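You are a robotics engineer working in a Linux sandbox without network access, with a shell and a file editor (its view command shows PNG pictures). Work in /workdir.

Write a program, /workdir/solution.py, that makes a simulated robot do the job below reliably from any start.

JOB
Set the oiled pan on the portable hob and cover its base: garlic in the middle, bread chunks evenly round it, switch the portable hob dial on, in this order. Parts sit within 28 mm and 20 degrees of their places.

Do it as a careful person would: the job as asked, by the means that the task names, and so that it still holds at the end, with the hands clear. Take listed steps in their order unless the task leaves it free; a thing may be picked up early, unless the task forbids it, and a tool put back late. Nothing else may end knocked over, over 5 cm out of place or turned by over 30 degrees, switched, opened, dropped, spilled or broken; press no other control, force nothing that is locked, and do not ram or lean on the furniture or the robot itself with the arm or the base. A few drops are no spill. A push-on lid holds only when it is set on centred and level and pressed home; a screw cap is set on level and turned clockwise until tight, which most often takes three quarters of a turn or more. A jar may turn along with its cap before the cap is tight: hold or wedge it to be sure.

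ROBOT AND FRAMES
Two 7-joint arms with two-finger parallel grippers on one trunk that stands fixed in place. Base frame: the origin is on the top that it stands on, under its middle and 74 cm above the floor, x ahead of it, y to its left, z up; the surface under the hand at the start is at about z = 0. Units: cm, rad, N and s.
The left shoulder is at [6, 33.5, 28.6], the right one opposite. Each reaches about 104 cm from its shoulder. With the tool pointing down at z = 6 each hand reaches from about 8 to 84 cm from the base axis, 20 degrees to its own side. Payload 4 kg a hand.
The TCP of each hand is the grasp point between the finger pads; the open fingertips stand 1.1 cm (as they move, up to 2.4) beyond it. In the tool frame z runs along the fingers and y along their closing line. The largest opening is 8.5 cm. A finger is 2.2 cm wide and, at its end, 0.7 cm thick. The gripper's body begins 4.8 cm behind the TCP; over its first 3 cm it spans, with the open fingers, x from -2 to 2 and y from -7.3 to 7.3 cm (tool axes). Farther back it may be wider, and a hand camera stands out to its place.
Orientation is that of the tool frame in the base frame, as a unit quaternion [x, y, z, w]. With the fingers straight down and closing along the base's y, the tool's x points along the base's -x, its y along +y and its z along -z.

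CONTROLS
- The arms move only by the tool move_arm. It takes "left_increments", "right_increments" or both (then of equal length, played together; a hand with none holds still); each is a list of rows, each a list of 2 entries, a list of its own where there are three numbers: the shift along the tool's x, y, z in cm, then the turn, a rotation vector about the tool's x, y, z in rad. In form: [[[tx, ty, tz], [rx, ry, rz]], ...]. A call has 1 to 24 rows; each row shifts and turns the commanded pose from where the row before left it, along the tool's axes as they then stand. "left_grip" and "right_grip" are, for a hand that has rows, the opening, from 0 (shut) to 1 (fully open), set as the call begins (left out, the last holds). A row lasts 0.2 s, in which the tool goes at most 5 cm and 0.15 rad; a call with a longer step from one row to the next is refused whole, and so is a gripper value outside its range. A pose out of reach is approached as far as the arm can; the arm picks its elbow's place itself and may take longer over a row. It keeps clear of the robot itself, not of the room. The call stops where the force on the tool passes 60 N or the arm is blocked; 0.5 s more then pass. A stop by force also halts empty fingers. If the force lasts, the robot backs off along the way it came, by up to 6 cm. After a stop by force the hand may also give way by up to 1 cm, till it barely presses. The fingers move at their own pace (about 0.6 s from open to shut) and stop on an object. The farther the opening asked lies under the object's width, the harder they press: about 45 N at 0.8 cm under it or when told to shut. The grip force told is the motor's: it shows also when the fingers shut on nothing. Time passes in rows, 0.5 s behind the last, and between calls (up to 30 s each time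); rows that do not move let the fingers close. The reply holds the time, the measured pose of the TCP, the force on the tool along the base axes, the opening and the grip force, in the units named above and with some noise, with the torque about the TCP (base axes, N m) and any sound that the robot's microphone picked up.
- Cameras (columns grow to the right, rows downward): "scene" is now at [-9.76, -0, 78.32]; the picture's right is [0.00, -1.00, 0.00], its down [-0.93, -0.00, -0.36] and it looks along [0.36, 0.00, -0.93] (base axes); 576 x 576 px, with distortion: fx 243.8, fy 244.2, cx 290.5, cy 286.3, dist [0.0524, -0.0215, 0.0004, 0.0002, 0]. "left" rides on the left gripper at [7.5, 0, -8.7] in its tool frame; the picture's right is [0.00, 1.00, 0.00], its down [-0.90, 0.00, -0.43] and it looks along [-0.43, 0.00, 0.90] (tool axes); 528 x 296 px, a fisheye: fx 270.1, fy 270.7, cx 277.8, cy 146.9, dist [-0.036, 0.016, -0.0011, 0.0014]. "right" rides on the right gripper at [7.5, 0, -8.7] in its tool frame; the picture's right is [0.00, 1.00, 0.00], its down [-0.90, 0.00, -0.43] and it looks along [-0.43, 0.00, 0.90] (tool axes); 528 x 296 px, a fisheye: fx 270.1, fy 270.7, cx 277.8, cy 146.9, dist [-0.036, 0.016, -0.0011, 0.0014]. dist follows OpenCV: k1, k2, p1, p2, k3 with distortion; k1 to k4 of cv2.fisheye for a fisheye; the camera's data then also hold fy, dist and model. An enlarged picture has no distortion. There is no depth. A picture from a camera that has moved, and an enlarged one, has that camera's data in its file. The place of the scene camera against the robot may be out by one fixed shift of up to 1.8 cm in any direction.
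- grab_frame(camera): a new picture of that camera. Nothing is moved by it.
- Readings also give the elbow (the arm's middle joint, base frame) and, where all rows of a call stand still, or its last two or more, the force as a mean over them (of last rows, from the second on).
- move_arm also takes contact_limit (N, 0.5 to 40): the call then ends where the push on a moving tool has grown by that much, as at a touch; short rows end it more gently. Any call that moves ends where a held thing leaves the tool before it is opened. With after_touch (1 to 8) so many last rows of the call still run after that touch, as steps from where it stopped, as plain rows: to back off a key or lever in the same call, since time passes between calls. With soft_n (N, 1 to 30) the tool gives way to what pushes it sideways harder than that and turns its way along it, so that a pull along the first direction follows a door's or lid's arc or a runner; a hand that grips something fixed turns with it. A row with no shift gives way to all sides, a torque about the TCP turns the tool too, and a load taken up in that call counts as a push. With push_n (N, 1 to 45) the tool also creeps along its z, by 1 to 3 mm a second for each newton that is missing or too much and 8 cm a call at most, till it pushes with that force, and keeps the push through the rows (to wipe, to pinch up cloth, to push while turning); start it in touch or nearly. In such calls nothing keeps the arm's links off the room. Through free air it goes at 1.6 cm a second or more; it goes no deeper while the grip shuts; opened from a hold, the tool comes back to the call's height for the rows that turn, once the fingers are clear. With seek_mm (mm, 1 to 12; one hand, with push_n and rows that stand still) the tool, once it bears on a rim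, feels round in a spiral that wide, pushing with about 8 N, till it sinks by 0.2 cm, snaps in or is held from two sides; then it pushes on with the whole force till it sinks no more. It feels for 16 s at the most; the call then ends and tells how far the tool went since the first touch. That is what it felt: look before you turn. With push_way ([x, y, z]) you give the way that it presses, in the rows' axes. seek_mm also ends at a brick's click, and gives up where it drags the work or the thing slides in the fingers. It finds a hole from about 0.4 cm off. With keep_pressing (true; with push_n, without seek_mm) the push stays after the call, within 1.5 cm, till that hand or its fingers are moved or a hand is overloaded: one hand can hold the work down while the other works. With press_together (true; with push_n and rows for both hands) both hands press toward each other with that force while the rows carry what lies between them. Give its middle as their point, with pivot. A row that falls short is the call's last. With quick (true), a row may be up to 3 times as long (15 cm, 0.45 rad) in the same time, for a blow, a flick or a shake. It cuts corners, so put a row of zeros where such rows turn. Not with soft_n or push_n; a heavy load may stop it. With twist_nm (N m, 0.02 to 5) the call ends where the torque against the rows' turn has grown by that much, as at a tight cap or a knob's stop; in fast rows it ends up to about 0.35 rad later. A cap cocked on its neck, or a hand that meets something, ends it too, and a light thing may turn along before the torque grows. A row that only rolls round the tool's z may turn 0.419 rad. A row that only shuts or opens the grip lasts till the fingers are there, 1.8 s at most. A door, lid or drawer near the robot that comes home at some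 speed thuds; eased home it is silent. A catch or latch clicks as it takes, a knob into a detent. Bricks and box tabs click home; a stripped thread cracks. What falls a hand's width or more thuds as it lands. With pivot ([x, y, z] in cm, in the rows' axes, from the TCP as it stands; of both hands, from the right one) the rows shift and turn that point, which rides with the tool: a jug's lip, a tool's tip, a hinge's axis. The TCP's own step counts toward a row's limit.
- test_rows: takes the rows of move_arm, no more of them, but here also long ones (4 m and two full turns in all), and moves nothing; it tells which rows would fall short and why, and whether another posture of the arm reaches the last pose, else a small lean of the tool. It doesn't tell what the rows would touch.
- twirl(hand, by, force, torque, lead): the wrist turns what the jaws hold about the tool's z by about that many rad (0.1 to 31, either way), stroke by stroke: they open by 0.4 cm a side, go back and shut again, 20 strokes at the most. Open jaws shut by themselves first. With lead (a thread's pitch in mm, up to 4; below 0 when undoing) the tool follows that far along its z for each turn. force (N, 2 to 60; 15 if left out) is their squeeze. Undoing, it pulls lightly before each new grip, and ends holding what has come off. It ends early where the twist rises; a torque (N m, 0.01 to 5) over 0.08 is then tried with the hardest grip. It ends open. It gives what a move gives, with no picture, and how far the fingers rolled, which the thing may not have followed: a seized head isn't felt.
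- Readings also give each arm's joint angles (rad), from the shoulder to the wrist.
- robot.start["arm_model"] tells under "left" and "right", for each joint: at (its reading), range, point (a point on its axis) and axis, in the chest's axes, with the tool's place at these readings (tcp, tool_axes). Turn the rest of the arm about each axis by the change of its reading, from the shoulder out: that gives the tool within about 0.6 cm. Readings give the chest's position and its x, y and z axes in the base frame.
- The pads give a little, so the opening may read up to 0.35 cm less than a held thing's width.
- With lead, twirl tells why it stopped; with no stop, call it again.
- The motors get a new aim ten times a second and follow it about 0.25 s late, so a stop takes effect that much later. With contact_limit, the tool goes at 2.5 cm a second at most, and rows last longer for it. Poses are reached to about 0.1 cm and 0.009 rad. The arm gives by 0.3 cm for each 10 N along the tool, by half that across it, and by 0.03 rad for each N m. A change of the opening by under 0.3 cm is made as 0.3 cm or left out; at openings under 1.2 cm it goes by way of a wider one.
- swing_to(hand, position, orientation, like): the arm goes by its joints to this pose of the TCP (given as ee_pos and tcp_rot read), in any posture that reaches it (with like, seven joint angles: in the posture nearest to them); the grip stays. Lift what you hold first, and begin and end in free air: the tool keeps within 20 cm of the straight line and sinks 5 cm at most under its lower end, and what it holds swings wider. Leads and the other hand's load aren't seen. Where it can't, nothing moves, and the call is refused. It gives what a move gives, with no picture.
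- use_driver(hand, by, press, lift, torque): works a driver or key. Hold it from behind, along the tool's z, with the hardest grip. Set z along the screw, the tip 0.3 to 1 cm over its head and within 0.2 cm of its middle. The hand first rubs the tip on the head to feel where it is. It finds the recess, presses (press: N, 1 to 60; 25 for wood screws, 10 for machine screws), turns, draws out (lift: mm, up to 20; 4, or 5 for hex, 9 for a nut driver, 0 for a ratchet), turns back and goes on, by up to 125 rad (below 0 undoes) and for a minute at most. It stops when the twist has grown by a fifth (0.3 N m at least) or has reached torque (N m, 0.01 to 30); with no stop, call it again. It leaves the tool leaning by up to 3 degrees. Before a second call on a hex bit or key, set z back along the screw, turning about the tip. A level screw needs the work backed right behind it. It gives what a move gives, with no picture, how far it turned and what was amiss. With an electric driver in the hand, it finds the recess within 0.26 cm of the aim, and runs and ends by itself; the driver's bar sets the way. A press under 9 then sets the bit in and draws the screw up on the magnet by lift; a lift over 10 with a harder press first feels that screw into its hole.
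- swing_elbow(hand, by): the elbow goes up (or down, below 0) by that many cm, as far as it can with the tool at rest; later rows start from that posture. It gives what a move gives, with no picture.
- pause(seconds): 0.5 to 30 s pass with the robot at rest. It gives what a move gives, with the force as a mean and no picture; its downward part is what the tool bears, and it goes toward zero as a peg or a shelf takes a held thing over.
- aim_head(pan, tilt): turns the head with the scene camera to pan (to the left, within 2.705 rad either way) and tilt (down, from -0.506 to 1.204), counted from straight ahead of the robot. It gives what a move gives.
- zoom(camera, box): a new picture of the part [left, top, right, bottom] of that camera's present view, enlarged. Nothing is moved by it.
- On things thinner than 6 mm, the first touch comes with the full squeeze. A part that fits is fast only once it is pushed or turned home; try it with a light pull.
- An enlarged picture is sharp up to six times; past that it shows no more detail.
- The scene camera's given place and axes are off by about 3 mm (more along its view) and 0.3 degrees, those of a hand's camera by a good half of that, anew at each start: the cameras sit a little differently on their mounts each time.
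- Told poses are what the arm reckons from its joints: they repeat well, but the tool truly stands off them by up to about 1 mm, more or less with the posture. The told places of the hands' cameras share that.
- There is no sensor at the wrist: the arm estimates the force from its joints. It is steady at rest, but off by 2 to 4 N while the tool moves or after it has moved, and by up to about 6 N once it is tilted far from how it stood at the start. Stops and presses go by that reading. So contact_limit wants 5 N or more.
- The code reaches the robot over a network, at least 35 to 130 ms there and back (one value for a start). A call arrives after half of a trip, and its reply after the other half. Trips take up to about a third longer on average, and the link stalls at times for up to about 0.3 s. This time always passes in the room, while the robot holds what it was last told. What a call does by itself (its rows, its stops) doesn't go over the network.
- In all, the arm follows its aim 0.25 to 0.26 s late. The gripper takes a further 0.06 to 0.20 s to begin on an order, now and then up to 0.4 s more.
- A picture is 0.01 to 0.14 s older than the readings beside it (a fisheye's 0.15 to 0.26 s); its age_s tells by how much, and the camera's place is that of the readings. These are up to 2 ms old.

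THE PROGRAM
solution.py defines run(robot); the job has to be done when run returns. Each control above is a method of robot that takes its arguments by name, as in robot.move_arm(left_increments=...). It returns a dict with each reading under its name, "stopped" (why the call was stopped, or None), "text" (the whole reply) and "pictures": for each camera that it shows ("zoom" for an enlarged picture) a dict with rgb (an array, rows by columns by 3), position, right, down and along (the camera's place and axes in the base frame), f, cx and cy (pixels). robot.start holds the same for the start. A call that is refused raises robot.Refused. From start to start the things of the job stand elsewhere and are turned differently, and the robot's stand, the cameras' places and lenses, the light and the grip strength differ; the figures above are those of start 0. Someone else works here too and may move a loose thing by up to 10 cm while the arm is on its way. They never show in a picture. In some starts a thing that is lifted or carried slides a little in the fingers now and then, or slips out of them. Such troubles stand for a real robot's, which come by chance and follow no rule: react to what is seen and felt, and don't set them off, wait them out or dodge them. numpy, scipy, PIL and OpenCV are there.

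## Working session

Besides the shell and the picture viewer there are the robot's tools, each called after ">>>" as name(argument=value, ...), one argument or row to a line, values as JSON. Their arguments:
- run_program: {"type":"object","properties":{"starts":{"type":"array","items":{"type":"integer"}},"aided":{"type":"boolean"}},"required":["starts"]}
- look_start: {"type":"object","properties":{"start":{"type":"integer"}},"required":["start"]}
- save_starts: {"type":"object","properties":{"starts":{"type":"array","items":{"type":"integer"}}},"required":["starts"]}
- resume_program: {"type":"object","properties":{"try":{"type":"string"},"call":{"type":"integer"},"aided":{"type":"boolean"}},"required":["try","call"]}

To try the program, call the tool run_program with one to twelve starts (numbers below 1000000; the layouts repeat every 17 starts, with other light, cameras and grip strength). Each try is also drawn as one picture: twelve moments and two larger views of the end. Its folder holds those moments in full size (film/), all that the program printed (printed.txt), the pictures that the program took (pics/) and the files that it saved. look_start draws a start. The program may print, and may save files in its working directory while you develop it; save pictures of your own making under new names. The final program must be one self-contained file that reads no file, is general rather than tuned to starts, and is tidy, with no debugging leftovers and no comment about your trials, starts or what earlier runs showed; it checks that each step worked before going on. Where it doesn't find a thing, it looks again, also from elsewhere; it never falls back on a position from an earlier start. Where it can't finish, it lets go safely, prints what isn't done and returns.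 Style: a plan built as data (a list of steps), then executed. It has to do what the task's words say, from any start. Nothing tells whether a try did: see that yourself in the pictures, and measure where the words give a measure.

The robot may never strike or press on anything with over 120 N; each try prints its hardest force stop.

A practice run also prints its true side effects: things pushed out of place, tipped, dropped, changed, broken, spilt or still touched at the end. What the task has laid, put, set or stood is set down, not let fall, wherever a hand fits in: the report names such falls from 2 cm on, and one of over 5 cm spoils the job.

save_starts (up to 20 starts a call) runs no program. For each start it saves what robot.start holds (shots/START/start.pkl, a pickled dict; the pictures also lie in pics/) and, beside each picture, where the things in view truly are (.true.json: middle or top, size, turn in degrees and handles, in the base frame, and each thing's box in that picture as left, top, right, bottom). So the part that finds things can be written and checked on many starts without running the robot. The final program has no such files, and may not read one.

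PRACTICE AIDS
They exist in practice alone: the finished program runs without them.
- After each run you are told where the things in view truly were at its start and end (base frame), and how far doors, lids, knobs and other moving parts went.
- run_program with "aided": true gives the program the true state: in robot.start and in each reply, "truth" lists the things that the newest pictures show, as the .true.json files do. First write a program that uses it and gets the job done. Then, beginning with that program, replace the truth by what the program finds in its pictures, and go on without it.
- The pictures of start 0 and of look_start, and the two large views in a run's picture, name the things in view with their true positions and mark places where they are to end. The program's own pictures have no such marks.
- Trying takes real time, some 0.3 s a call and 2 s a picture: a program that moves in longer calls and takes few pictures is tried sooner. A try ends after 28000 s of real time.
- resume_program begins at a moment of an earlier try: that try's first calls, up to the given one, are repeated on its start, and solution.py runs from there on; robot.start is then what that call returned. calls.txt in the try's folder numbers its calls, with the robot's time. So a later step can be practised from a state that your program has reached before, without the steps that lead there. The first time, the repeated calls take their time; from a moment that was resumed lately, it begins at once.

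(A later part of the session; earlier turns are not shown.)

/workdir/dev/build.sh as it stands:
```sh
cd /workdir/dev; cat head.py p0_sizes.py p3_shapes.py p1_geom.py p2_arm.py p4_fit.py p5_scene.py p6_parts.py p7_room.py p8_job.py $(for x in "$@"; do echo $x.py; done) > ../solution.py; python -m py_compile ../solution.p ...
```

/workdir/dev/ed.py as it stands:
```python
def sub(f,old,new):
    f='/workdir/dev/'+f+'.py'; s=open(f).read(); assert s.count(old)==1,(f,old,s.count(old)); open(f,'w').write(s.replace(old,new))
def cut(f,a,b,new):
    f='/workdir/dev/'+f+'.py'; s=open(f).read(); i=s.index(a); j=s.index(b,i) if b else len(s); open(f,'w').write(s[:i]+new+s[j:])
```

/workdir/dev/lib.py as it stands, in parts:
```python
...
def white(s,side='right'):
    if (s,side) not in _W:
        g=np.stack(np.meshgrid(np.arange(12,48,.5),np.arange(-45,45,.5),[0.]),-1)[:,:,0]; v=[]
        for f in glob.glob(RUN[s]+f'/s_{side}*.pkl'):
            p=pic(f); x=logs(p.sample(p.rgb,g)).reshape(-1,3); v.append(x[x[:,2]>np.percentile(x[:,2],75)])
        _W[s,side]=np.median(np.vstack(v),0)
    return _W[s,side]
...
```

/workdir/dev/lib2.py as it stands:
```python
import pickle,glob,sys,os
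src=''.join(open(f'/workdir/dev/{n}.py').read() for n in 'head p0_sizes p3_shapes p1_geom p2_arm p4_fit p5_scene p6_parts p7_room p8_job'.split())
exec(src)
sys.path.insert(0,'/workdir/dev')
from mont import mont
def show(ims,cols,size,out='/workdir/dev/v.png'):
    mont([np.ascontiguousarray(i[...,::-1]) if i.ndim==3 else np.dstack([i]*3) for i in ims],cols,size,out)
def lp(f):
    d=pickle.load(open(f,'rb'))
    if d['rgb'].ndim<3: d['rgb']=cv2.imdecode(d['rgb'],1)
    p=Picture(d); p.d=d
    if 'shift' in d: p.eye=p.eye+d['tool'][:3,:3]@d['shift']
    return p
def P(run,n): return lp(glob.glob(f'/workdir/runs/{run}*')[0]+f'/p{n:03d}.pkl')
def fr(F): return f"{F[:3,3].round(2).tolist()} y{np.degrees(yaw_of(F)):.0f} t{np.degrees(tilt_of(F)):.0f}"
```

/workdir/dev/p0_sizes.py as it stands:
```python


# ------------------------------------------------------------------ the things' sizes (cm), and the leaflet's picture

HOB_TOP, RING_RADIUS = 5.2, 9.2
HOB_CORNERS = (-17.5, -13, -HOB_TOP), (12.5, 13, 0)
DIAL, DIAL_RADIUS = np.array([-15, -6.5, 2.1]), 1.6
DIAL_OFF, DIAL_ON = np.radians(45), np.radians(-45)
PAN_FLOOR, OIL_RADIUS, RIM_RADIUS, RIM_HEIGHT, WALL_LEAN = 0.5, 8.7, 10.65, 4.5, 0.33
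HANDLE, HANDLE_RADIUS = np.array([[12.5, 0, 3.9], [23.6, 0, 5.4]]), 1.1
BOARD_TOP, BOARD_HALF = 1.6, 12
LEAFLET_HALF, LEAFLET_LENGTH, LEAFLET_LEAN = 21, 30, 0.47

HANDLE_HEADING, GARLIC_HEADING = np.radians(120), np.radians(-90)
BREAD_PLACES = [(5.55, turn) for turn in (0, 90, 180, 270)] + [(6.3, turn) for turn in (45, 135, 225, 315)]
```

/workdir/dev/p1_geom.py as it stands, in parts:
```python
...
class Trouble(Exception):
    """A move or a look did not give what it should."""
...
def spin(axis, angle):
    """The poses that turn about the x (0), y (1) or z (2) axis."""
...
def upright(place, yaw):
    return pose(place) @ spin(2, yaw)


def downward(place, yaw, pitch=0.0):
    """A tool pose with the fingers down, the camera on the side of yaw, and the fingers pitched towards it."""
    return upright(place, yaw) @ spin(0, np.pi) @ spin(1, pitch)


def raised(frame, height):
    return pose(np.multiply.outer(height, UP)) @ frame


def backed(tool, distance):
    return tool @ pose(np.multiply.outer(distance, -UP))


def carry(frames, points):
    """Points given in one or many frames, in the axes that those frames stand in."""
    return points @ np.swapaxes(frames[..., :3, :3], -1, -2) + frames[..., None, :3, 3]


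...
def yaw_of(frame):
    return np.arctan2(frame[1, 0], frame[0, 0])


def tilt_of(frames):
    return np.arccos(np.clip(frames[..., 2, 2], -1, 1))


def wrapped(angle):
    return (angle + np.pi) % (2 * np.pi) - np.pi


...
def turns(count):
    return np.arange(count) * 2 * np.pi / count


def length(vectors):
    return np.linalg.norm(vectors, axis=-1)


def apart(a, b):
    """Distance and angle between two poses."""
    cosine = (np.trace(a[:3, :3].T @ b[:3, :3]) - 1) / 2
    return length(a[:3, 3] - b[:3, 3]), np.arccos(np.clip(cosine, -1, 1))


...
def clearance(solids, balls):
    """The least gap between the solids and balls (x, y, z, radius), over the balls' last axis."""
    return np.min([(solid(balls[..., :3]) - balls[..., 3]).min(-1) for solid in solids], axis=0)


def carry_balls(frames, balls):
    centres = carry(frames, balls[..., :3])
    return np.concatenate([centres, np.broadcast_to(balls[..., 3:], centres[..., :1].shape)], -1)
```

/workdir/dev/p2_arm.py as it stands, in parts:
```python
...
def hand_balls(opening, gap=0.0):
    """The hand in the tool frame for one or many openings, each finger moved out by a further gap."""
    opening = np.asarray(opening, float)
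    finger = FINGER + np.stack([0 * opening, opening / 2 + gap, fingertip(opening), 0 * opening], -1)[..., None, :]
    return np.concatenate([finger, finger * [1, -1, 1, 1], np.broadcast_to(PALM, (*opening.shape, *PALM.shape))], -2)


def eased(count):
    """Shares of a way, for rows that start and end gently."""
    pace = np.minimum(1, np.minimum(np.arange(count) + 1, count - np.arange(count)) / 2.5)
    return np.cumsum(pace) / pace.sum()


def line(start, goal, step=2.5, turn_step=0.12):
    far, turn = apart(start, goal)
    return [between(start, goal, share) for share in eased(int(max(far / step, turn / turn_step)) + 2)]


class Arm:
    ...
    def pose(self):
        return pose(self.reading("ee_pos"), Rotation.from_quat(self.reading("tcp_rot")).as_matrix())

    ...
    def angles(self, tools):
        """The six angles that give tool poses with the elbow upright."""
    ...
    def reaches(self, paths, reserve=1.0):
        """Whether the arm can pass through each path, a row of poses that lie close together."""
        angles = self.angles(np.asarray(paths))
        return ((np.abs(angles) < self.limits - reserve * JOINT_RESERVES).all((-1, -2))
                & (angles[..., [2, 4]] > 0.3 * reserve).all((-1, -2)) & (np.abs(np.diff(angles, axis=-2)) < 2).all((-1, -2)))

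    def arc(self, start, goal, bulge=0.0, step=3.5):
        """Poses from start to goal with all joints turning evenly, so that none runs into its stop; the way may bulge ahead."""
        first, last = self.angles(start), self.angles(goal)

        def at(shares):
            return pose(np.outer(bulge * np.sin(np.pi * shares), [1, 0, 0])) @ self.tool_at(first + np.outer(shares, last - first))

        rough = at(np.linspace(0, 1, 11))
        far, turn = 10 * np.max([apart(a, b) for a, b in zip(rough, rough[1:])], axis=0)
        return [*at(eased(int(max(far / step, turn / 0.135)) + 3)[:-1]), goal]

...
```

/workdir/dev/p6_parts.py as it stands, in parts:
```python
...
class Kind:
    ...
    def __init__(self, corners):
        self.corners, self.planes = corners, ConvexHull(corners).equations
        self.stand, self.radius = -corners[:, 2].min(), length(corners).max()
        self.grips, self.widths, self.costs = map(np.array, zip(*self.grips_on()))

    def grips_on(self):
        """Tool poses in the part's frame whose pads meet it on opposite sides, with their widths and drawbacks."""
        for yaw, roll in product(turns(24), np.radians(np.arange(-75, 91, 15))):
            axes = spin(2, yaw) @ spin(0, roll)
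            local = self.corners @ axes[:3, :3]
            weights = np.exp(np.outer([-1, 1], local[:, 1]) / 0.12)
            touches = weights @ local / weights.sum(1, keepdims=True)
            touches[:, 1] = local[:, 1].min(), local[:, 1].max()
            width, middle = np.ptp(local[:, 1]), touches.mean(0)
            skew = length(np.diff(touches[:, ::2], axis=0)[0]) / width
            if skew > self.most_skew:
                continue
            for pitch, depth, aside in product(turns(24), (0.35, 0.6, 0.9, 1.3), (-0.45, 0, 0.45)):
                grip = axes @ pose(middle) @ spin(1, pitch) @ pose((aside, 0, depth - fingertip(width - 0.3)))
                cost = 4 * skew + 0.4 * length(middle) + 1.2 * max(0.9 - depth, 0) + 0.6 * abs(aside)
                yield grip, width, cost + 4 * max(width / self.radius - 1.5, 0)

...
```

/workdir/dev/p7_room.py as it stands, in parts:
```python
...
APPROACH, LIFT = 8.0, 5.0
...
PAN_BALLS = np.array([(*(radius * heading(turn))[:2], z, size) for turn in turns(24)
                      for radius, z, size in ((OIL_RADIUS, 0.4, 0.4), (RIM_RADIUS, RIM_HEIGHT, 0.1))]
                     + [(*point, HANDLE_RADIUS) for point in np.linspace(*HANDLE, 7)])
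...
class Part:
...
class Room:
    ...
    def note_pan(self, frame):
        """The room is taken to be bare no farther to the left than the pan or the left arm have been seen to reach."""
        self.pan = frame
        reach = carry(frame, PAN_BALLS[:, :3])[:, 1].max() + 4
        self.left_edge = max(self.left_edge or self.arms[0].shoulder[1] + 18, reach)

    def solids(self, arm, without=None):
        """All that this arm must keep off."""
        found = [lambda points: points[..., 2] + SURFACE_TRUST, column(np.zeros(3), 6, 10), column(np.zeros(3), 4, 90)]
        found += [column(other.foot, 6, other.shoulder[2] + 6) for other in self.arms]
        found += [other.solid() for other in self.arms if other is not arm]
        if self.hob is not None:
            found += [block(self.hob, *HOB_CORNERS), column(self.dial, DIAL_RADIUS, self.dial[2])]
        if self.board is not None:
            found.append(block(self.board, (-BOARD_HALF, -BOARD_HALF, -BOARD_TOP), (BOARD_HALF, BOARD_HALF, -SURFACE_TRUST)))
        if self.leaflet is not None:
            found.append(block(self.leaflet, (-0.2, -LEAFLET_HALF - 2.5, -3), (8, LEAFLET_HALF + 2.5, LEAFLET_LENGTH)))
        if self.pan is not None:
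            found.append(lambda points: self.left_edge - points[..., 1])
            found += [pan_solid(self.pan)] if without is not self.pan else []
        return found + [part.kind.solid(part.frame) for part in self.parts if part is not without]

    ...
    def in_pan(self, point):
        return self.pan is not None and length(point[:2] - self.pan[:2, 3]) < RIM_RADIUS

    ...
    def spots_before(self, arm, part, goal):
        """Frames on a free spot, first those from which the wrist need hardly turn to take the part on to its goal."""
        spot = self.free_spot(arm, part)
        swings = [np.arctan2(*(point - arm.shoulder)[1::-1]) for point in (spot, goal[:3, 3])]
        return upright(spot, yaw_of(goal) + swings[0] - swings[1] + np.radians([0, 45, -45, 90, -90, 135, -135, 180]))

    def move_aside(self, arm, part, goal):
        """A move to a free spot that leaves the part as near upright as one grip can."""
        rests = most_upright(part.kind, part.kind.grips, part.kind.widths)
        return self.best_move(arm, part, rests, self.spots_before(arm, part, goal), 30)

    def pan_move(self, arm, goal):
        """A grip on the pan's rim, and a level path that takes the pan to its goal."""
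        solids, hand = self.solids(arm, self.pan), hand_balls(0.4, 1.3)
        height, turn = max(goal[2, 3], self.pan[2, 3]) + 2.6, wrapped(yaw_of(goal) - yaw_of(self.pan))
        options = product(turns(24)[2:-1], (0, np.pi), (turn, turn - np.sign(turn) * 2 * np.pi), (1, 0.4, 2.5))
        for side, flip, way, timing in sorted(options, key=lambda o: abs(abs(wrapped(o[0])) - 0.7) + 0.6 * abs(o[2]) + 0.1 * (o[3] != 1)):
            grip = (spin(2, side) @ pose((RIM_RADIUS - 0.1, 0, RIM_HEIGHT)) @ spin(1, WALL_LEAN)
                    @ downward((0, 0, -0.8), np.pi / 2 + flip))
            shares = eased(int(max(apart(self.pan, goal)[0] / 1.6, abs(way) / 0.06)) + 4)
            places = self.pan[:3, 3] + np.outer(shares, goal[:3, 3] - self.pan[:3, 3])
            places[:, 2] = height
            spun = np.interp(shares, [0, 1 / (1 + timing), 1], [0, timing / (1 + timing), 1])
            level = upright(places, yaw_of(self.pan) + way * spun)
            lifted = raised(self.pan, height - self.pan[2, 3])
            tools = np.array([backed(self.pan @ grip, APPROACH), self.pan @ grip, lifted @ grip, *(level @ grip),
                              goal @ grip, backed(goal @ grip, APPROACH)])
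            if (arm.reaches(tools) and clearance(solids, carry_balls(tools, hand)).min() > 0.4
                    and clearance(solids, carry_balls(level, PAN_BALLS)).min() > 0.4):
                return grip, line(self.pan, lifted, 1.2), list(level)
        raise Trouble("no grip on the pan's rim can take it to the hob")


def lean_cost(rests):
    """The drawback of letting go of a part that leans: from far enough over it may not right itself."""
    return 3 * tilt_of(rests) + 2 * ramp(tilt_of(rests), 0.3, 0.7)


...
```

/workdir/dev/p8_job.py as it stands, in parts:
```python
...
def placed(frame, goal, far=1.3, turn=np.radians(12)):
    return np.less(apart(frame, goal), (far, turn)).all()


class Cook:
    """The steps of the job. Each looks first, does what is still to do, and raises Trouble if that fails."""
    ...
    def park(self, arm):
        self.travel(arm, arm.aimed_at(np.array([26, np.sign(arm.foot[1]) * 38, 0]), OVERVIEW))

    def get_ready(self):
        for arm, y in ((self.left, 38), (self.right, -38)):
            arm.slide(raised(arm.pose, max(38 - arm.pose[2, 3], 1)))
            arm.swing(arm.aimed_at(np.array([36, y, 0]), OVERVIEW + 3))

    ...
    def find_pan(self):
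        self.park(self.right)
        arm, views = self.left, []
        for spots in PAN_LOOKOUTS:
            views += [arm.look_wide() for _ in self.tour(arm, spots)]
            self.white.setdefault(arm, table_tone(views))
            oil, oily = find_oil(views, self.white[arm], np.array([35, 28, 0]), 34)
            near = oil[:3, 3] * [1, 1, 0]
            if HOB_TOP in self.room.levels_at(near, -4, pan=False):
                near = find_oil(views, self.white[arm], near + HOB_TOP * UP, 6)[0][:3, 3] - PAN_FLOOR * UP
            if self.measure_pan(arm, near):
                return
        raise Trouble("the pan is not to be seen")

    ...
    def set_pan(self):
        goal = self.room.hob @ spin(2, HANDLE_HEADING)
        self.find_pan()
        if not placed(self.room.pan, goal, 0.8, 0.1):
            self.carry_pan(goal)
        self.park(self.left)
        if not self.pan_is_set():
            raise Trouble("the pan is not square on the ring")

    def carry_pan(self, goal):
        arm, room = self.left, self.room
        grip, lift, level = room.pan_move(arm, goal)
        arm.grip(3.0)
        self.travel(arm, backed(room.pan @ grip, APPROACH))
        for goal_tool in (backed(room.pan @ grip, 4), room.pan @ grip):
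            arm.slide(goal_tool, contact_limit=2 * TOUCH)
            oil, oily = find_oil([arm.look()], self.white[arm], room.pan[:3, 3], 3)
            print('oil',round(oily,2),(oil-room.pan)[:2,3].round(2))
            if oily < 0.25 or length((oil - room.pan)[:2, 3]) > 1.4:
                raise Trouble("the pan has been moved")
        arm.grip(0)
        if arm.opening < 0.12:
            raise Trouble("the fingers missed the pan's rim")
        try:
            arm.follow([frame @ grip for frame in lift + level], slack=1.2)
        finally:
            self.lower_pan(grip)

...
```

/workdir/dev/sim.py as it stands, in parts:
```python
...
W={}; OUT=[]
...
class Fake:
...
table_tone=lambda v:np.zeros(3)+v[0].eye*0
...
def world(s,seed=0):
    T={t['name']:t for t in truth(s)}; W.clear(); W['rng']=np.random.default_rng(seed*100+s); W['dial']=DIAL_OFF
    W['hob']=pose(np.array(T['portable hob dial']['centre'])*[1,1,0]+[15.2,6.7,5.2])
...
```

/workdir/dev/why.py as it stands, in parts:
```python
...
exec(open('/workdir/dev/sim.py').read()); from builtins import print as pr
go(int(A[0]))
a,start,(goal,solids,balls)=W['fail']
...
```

```bash
cd /workdir; export OMP_NUM_THREADS=1 OPENBLAS_NUM_THREADS=1; tail -2 /tmp/a.txt; cat > dev/t9.py <<'EOF'
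__name__='x'
exec(open('/workdir/dev/sim.py').read()); from builtins import print as pr
def setup(s):
    world(s); c=Cook(Fake(s)); c.get_ready(); r=c.room; r.hob,r.board,r.leaflet=W['hob'],W['board'],W['leaflet']; r.parts=[Part(p.kind,p.frame) for p in W['parts']]; c.park(c.right); return c,r
EOF
cat > /tmp/x.py <<'EOF'
exec(open('/workdir/dev/t9.py').read())
c,r=setup(9); r.note_pan(W['pan']); arm=c.left; goal=r.hob@spin(2,HANDLE_HEADING); self=r
solids, hand = self.solids(arm, self.pan), hand_balls(0.4, 1.3)
height, turn = max(goal[2, 3], self.pan[2, 3]) + 2.6, wrapped(yaw_of(goal) - yaw_of(self.pan)); way=turn; timing=2.5
for side,flip in product(turns(12)[1:],(0,np.pi)):
    grip = (spin(2, side) @ pose((RIM_RADIUS - 0.1, 0, RIM_HEIGHT)) @ spin(1, WALL_LEAN) @ downward((0, 0, -0.8), np.pi / 2 + flip))
    shares = eased(40); places = self.pan[:3, 3] + np.outer(shares, goal[:3, 3] - self.pan[:3, 3]); places[:, 2] = height
    spun = np.interp(shares, [0, 1 / (1 + timing), 1], [0, timing / (1 + timing), 1]) if 0 else shares**2
    level = upright(places, yaw_of(self.pan) + way * spun); lifted = raised(self.pan, height - self.pan[2, 3])
    tools = np.array([backed(self.pan @ grip, APPROACH), self.pan @ grip, lifted @ grip, *(level @ grip), goal @ grip, backed(goal @ grip, APPROACH)])
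    A=arm.angles(tools); pr(round(np.degrees(side)),round(flip),arm.reaches(tools),np.abs(A).max(0).round(2),A[:,4].min().round(2),A[[0,-1],5].round(1),clearance(solids, carry_balls(tools, hand)).min().round(1),clearance(solids, carry_balls(level, PAN_BALLS)).min().round(1))
c,r=setup(12); pr([fr(p.frame) for p in r.parts], fr(r.board), fr(r.hob),fr(r.leaflet))
EOF
python /tmp/x.py
```

```text
12: cpu 131 t 563 | pan side -45 | 1.4 | 2.1 | 2.1 | 1.6 | 1.6 | 3.6/w3.7/s0,0 | 2.3 | ASIDE([48 -3] t49>16 c3.8 w4.3 s2,31) | 2.3 | !lay a bread chunk in place 8: the fingers cannot get at a bread chunk | !Not done:
13: cpu 69 t 452 | pan side -90 | 3.7/w3.3/s15,15 | 2.0 | 2.1 | 2.1 | 2.1 | 2.3 | 2.8 | ASIDE([ 13 -23] t0>0 c3.2 w3.7 s30,30) | 2.3 | ASIDE([42 -8] t0>0 c2.9 w4.7 s0,0) | 2.3 | OK
30 0 False [0.78 0.69 2.57 2.3  1.06 3.13] 0.07 [-1.6  1.1] 0.7 2.6
30 3 False [0.78 0.69 2.57 2.3  1.06 2.51] 0.07 [ 1.6 -2. ] 0.7 2.6
60 0 False [1.18 0.67 2.63 1.13 1.02 3.06] 0.05 [-1.8 -0. ] -1.4 2.6
60 3 False [1.18 0.67 2.63 1.13 1.02 3.13] 0.05 [1.4 3.1] -0.8 2.6
90 0 False [1.22 0.63 2.7  1.32 0.92 3.14] 0.01 [-1.9 -0.4] -8.6 2.6
90 3 False [1.22 0.63 2.7  1.32 0.92 3.1 ] 0.01 [1.2 2.7] -8.6 2.6
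120 0 False [1.16 0.68 2.78 2.86 1.17 2.95] 0.0 [-2.1 -0.7] -10.9 2.6
120 3 False [1.16 0.68 2.78 2.86 1.17 3.01] 0.0 [1.1 2.4] -10.9 2.6
150 0 False [1.19 0.82 2.86 2.79 1.42 2.96] 0.01 [-2.1 -1. ] -7.0 2.6
150 3 False [1.19 0.82 2.86 2.79 1.42 2.92] 0.01 [1.  2.1] -7.0 2.6
180 0 False [1.56 1.06 3.11 2.76 1.59 3.06] 0.07 [-2.1 -1.3] -6.1 2.6
180 3 False [1.56 1.06 3.11 2.76 1.59 3.14] 0.07 [1.  1.8] -3.6 2.6
210 0 False [2.68 0.93 3.14 2.36 1.64 2.06] 0.41 [-1.3 -1.6] -8.7 2.6
210 3 False [2.68 0.93 3.14 2.36 1.64 2.89] 0.41 [1.8 1.5] -8.7 2.6
240 0 False [1.44 0.88 2.97 2.53 1.53 2.88] 0.51 [-1. -2.] -1.8 2.6
240 3 False [1.44 0.88 2.97 2.53 1.53 2.31] 0.51 [2.1 1.2] -5.5 2.6
270 0 False [1.08 0.8  2.61 1.1  1.32 2.25] 0.32 [-1.  -2.2] -0.1 2.6
270 3 False [1.08 0.8  2.61 1.1  1.32 2.19] 0.32 [2.1 0.9] -0.1 2.6
300 0 True [0.79 0.75 2.35 0.49 1.26 2.52] 0.5 [-1.1 -2.5] -2.2 2.6
300 3 True [0.79 0.75 2.35 0.49 1.26 2.08] 0.5 [2.  0.6] -2.2 2.6
330 0 True [0.51 0.69 2.2  0.68 1.19 2.84] 0.54 [-1.2 -2.8] -1.3 2.6
330 3 True [0.51 0.69 2.2  0.68 1.19 1.93] 0.54 [1.9 0.3] -1.3 2.6
['[42.7, -21.4, 2.5] y32 t0', '[30.0, -30.0, 1.5] y-147 t0', '[44.9, -30.1, 1.5] y85 t0', '[36.9, -8.0, 3.1] y-6 t0', '[18.6, -2.1, 1.5] y-64 t0', '[18.2, -16.3, 1.5] y172 t0', '[48.34, -2.69, 2.36] y174 t49', '[44.3, -15.5, 3.1] y90 t0', '[28.6, -21.3, 3.1] y86 t0'] [36.5, -15.6, 1.6] y-91 t0 [39.0, 13.6, 5.2] y0 t0 [52.75, -16.6, 0.0] y0 t27
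```

```bash
cd /workdir; export OMP_NUM_THREADS=1 OPENBLAS_NUM_THREADS=1; tail -2 /tmp/a.txt; python - <<'EOF'
exec(open('dev/ed.py').read())
cut('p7_room','    def pan_move(','def lean_cost(','''    def pan_move(self, arm, goal):
        """A grip on the pan's rim, and a path that takes the pan to its goal, turning it as far as one grip can."""
        solids, hand = self.solids(arm, self.pan), hand_balls(0.4, 1.3)
        around = self.solids(arm, self.pan, [part for part in self.parts if self.in_pan(part.frame[:3, 3])])
        height, turn = max(goal[2, 3], self.pan[2, 3]) + 2.6, wrapped(yaw_of(goal) - yaw_of(self.pan))
        lifted = raised(self.pan, height - self.pan[2, 3])
        ways = [turn, turn - np.sign(turn) * 2 * np.pi, 0.7 * turn, 0.4 * turn, 0, -0.4 * turn]
        sides = sorted(turns(24)[2:-1], key=lambda side: abs(abs(wrapped(side)) - 0.7))
        for way, side, flip, lateness in product(ways, sides, (0, np.pi), (1, 2.5, 0.4)):
            grip = (spin(2, side) @ pose((RIM_RADIUS - 0.1, 0, RIM_HEIGHT)) @ spin(1, WALL_LEAN)
                    @ downward((0, 0, -0.8), np.pi / 2 + flip))
            shares = eased(int(max(apart(self.pan, goal)[0] / 1.6, abs(way) / 0.06)) + 4)
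            places = lifted[:3, 3] + np.outer(shares, goal[:3, 3] - lifted[:3, 3]) * [1, 1, 0]
            level = upright(places, yaw_of(self.pan) + way * np.interp(shares, [0, lateness / (1 + lateness), 1], [0, 1 / (1 + lateness), 1]))
            end = raised(level[-1], goal[2, 3] - height)
            tools = np.array([backed(self.pan @ grip, APPROACH), self.pan @ grip, lifted @ grip, *(level @ grip),
                              end @ grip, backed(end @ grip, APPROACH)])
            if (arm.reaches(tools) and clearance(solids, carry_balls(tools[:2], hand)).min() > 0.4
                    and clearance(around, carry_balls(tools, hand)).min() > 0.4
                    and clearance(around, carry_balls(np.array([*level, raised(end, 0.5)]), PAN_BALLS)).min() > 0.4):
                return grip, line(self.pan, lifted, 1.2) + list(level)
        raise Trouble("no grip on the pan's rim can take it to the hob")


''')
sub('p7_room','def solids(self, arm, without=None):','def solids(self, arm, without=None, carried=()):')
sub('p7_room','for part in self.parts if part is not without]','for part in self.parts if part is not without and part not in carried]')
f='p8_job'
sub(f,'grip, lift, level = room.pan_move','grip, path = room.pan_move')
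sub(f,'for frame in lift + level]','for frame in path]')
sub(f,'''        self.find_pan()
        if not placed(self.room.pan, goal, 0.8, 0.1):
            self.carry_pan(goal)
''','''        for _ in range(3):
            self.find_pan()
            if placed(self.room.pan, goal, 1.2, 0.1):
                break
            self.carry_pan(goal)
            if placed(self.room.pan, goal):
                break
''')
EOF
cat > /tmp/x.py <<'EOF'
exec(open('/workdir/dev/t9.py').read())
rng=np.random.default_rng(1); from collections import Counter; C=Counter()
for s in (0,3,6,9):
  c,r=setup(s); goal=r.hob@spin(2,HANDLE_HEADING)
  for k in range(30):
    pan=W['pan'] if k==0 else upright((rng.uniform(22,54),r.hob[1,3]+rng.uniform(24,48),0),rng.uniform(-3.14,3.14)); r.pan=None
    if k and (clearance(r.solids(c.right)[1:5]+r.solids(c.right)[6:],carry_balls(pan,PAN_BALLS))<0 or carry(pan,PAN_BALLS[:,:3])[:,1].max()>r.hob[1,3]+61): continue
    r.left_edge=None; r.note_pan(pan); o=[]
    try:
        for i in range(3):
            g,path=r.pan_move(c.left,goal); o.append(round(np.degrees(np.arctan2(g[1,3],g[0,3])))); r.pan=raised(path[-1],-2.6)
            if placed(r.pan,goal): break
        else: o.append('LOOP')
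    except Trouble: o.append('FAIL')
    C[len(o)]+=1
    if len(o)>1 or o[-1]=='FAIL' or abs(o[0])>110 or k==0: pr(s,fr(pan),o)
pr(C)
c,r=setup(12); r.note_pan(r.hob@spin(2,HANDLE_HEADING))
for p in r.parts[1:]:
    keep=r.parts; r.parts=[p]; m=r.move_aside(c.right,p,r.hob); pr(fr(p.frame),m and round(m.cost,1)); r.parts=keep
EOF
python /tmp/x.py
```

```text
12: cpu 131 t 563 | pan side -45 | 1.4 | 2.1 | 2.1 | 1.6 | 1.6 | 3.6/w3.7/s0,0 | 2.3 | ASIDE([48 -3] t49>16 c3.8 w4.3 s2,31) | 2.3 | !lay a bread chunk in place 8: the fingers cannot get at a bread chunk | !Not done:
13: cpu 69 t 452 | pan side -90 | 3.7/w3.3/s15,15 | 2.0 | 2.1 | 2.1 | 2.1 | 2.3 | 2.8 | ASIDE([ 13 -23] t0>0 c3.2 w3.7 s30,30) | 2.3 | ASIDE([42 -8] t0>0 c2.9 w4.7 s0,0) | 2.3 | OK
0 [45.54, 32.68, 0.0] y-75 t0 [45]
0 [22.78, 43.76, 0.0] y151 t0 [-135]
3 [39.18, 42.34, 0.0] y137 t0 [-105]
3 [25.39, 52.8, 0.0] y-43 t0 [45, -45]
3 [44.33, 40.69, 0.0] y-45 t0 [45, -45]
3 [31.89, 47.09, 0.0] y159 t0 [120]
6 [35.32, 39.15, 0.0] y4 t0 [-45]
6 [34.34, 23.08, 0.0] y-150 t0 [120]
9 [26.65, 33.51, 0.0] y-26 t0 [30, -45]
Counter({1: 93, 2: 3})
[30.0, -30.0, 1.5] y-147 t0 None
[44.9, -30.1, 1.5] y85 t0 1.6
[36.9, -8.0, 3.1] y-6 t0 1.3
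[18.6, -2.1, 1.5] y-64 t0 1.3
[18.2, -16.3, 1.5] y172 t0 1.8
[48.34, -2.69, 2.36] y174 t49 3.6
[44.3, -15.5, 3.1] y90 t0 1.3
[28.6, -21.3, 3.1] y86 t0 1.8
```

```bash
cd /workdir; export OMP_NUM_THREADS=1 OPENBLAS_NUM_THREADS=1; cat /tmp/a.txt | tail -2 | cut -c1-200; cat > /tmp/x.py <<'EOF'
exec(open('/workdir/dev/t9.py').read())
c,r=setup(12); r.note_pan(r.hob@spin(2,HANDLE_HEADING)); p=r.parts[1]; r.parts=[p]; k=p.kind; arm=c.right
sl=np.pi-tilt_of(p.frame@k.grips); sel=np.where(sl<1.35)[0]; T=p.frame@k.grips[sel]
re=arm.reaches(T[:,None]); pr(len(sel),re.sum())
S=r.solids(arm,p); B=carry_balls(T[re],hand_balls(k.widths[sel][re],.35)); cl=np.array([clearance([s],B) for s in S]); m=cl.min(0)
for i in np.argsort(-m)[:12]:
    t=T[re][i]; ways=np.array([backed(t,8),t,raised(t,5)]); pr(m[i].round(2),cl[:,i].argmin(),'slant',np.degrees(sl[sel][re][i]).round(),'y',t[:3,1].round(2),'z',t[:3,2].round(2),k.widths[sel][re][i].round(1),k.costs[sel][re][i].round(1),arm.reaches(ways[:,None]),arm.angles(ways)[:,2].round(2))
pr(r.spots_before(arm,p,r.hob)[0][:3,3])
EOF
python /tmp/x.py
```

```text
13: cpu 69 t 452 | pan side -90 | 3.7/w3.3/s15,15 | 2.0 | 2.1 | 2.1 | 2.1 | 2.3 | 2.8 | ASIDE([ 13 -23] t0>0 c3.2 w3.7 s30,30) | 2.3 | ASIDE([42 -8] t0>0 c2.9 w4.7 s0,0) | 2.3 | OK
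14: cpu 83 t 493 | pan side 90 | 1.7 | 2.1 | 2.0 | 2.8 | 1.6 | 2.3 | 2.5 | ASIDE([ 19 -26] t0>0 c2.5 w4.4 s30,30) | 2.7 | ASIDE([ 50 -14] t38>16 c3.1 w3.8 s6,17) | 2.3 | OK
18216 10690
0.15 0 slant 33.0 y [-0.94  0.2  -0.26] z [ 0.12 -0.54 -0.84] 5.0 3.1 [False  True False] [2.31 2.42 2.4 ]
0.15 0 slant 33.0 y [ 0.94 -0.2   0.26] z [ 0.12 -0.54 -0.84] 5.0 3.1 [ True  True  True] [2.31 2.42 2.4 ]
0.13 0 slant 15.0 y [-0.98  0.21  0.  ] z [-0.05 -0.25 -0.97] 4.7 3.0 [ True  True  True] [2.31 2.41 2.38]
0.13 0 slant 15.0 y [ 0.98 -0.21  0.  ] z [-0.05 -0.25 -0.97] 4.7 3.0 [ True  True  True] [2.31 2.41 2.38]
0.11 8 slant 15.0 y [-0.53  0.81  0.26] z [-0.14  0.22 -0.97] 3.8 1.5 [ True  True  True] [2.28 2.39 2.35]
0.11 8 slant 15.0 y [ 0.53 -0.81 -0.26] z [-0.14  0.22 -0.97] 3.8 1.5 [ True  True  True] [2.28 2.39 2.35]
0.08 8 slant 15.0 y [-0.3   0.92  0.26] z [-0.08  0.25 -0.97] 3.8 1.9 [ True  True  True] [2.34 2.44 2.4 ]
0.08 8 slant 15.0 y [ 0.3  -0.92 -0.26] z [-0.08  0.25 -0.97] 3.8 1.9 [ True  True  True] [2.34 2.44 2.4 ]
0.08 0 slant 15.0 y [ 0.72 -0.65 -0.26] z [-0.19  0.17 -0.97] 3.8 1.4 [ True  True  True] [2.23 2.34 2.31]
0.08 0 slant 15.0 y [-0.72  0.65  0.26] z [-0.19  0.17 -0.97] 3.8 1.4 [ True  True  True] [2.23 2.34 2.31]
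0.06 8 slant 15.0 y [ 0.53 -0.81 -0.26] z [-0.14  0.22 -0.97] 3.8 1.2 [ True  True  True] [2.27 2.38 2.34]
0.06 8 slant 15.0 y [-0.53  0.81  0.26] z [-0.14  0.22 -0.97] 3.8 1.2 [ True  True  True] [2.27 2.38 2.34]
[ 38.  -16.5   1.6]
```

```bash
cd /workdir; export OMP_NUM_THREADS=1 OPENBLAS_NUM_THREADS=1; python - <<'EOF'
exec(open('dev/ed.py').read())
f='p6_parts'
sub(f,'''        self.grips, self.widths, self.costs = map(np.array, zip(*self.grips_on()))
''','''        shallow = [(grip, width, cost + 1.5) for grip, width, cost in self.grips_on(np.maximum(corners, [-9, -9, -0.5]))
                   if grip[2, 2] < -0.7 and self.stand > 1]
        self.grips, self.widths, self.costs = map(np.array, zip(*self.grips_on(corners), *shallow))
''')
sub(f,'def grips_on(self):','def grips_on(self, corners):')
sub(f,'''Tool poses in the part's frame whose pads meet it on opposite sides''','''Tool poses in the part's frame whose pads meet opposite corners''')
sub(f,'local = self.corners @ axes[:3, :3]','local = corners @ axes[:3, :3]')
EOF
(timeout 570 python dev/sim.py 12 9 16 0 8 > /tmp/a.txt 2>&1 &  timeout 570 python dev/sim.py -j1 12 15 10 3 13 > /tmp/b.txt 2>&1; wait); cat /tmp/a.txt /tmp/b.txt
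```

```text
12: cpu 81 t 529 | ROUTE succeeds>set_pan>carry_pan | !set the pan on the hob: the left arm has no free way | pan side -45 | 1.4 | 2.1 | 2.1 | 1.6 | 1.6 | 2.7 | 2.3 | ASIDE([ 30 -30] t0>0 c3.9 w5.0 s15,15) | 2.3 | ASIDE([48 -3] t49>16 c3.8 w4.3 s3,31) | 2.3 | OK
9: cpu 82 t 518 | pan side 30 | pan side -45 | 3.2/w3.4/s0,0 | 2.1 | 1.6 | 2.8 | 1.6 | 2.3 | 2.9 | ASIDE([22 -9] t0>0 c3.8 w4.4 s15,15) | 2.3 | ASIDE([ 23 -34] t0>0 c3.7 w4.4 s45,45) | 2.3 | OK
16: cpu 59 t 461 | pan side 60 | 1.4 | 2.0 | 2.1 | 2.0 | 1.6 | 2.3 | 2.3 | 2.4 | ASIDE([18 -5] t0>0 c3.7 w4.8 s15,15) | 2.3 | OK
0: cpu 98 t 539 | pan side 45 | 3.7/w2.8/s0,0 | 2.1 | ASIDE([ 13 -19] t0>0 c4.3 w4.4 s30,30) | 2.1 | 1.8 | 1.6 | 2.3 | 2.3 | ASIDE([ 16 -27] t0>0 c3.4 w4.4 s30,30) | 2.4 | ASIDE([ 27 -12] t45>16 c5.9 w4.7 s22,31) | 2.3 | OK
8: cpu 79 t 567 | pan side -45 | ASIDE([ 22 -24] t0>0 c6.8 w2.8 s30,30) | 1.5 | 1.6 | 2.6 | 2.9 | 1.6 | 2.3 | 2.3 | ASIDE([ 20 -17] t0>0 c3.8 w5.0 s15,15) | 2.3 | ASIDE([51 -8] t163>104 c13.2 w4.7 s20,46) | ASIDE([ 38 -16] t104>16 c6.4 w4.7 s44,44) | 2.3 | OK
12: cpu 80 t 491 | pan side -45 | 1.4 | 2.1 | 2.1 | 1.6 | 1.6 | 2.9 | 2.2 | ASIDE([ 30 -30] t0>0 c4.0 w5.0 s15,15) | 2.3 | ASIDE([48 -3] t49>16 c3.5 w4.3 s3,31) | 2.3 | OK
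15: cpu 76 t 512 | pan side -45 | 2.8 | 2.0 | 2.4 | 1.6 | 1.6 | 2.3 | 2.3 | ASIDE([ 18 -26] t0>0 c3.3 w4.4 s30,30) | 2.3 | ASIDE([47 -6] t80>64 c10.1 w4.8 s10,26) | 5.7/w4.4/s32,33 | OK
10: cpu 87 t 515 | pan side -45 | 2.8 | 2.0 | 2.1 | 3.0/w4.2/s15,15 | 1.6 | 2.3 | 2.4 | ASIDE([ 29 -19] t0>0 c3.8 w5.0 s15,15) | 2.3 | ASIDE([ 47 -17] t99>64 c8.5 w4.7 s6,41) | ASIDE([ 41 -37] t64>16 c3.1 w4.3 s46,14) | 2.4 | OK
3: cpu 59 t 541 | pan side 105 | ASIDE([23 -1] t151>88 c11.2 w3.3 s1,62) | ASIDE([ 40 -45] t88>8 c6.1 w3.3 s28,52) | 1.5 | 2.6 | 2.7 | 2.0 | 2.1 | 2.3 | 2.4 | 2.3 | 2.3 | OK
13: cpu 81 t 483 | pan side -90 | 3.7/w3.3/s15,15 | 2.1 | 2.1 | 2.1 | 2.1 | 2.7 | 2.3 | ASIDE([ 13 -23] t0>0 c4.2 w3.7 s30,30) | 2.4 | ASIDE([42 -8] t0>0 c2.9 w4.7 s0,0) | 2.3 | OK
```

```bash
cd /workdir; export OMP_NUM_THREADS=1 OPENBLAS_NUM_THREADS=1; sed -i 's/^go(int(A\[0\]))/PLAN[:]=PLAN[:int(A[1])] if A[1:] else PLAN\ngo(int(A[0]))/' dev/why.py; python dev/why.py 12 4
```

```text
12: cpu 1 t 106 | ROUTE succeeds>set_pan>carry_pan | !set the pan on the hob: the left arm has no free way | pan side -45 | OK
[22.16, 53.35, 33.63] y0 t166 [ 1.17 -0.21  1.98 -0.24  1.28  1.23] -> [25.04, 56.98, 11.31] y-106 t161 [ 1.23  0.33  2.33 -0.65  0.56 -2.63] [3.05433 2.19911 2.53073 3.05433 2.04204 3.05433]
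gaps [7.46248532 2.89476475]
0 0 reach True True solid 10 at 14 / 36 0.6 [26.1, 56.2, 24.75] y101 t160
7 0 reach True True solid 10 at 14 / 37 -0.8 [27.2, 57.35, 29.04] y97 t159
12 7 reach True True solid 10 at 14 / 36 -0.5 [25.81, 57.31, 34.36] y102 t162
20 20 reach True False solid 10 at 13 / 36 0.5 [24.45, 56.37, 45.39] y96 t163
```

```bash
cd /workdir; export OMP_NUM_THREADS=1 OPENBLAS_NUM_THREADS=1; python - <<'EOF'
exec(open('dev/ed.py').read())
f='p2_arm'
sub(f,'''so that none runs into its stop; the way may bulge ahead."""
        first, last = self.angles(start), self.angles(goal)
''','''so that none runs into its stop; it may bulge into open space."""
        first, last = self.angles(start), self.angles(goal)
        inward = (OPEN_SPACE - (start + goal)[:3, 3] / 2) * [1, 1, 0]
''')
sub(f,'np.sin(np.pi * shares), [1, 0, 0]))','np.sin(np.pi * shares), inward / length(inward)))')
sub(f,'STILL = ','OPEN_SPACE = np.array([48, 0, 0])\nSTILL = ')
sub('p8_job',"            self.white.setdefault(arm, table_tone(views))\n            oil,","            if not views:\n                continue\n            self.white.setdefault(arm, table_tone(views))\n            oil,")
EOF
python dev/why.py 12 4 2>&1 | head -1; sh dev/build.sh log
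```

```text
12: cpu 0 t 96 | pan side -135 | OK
1519 ../solution.py
```

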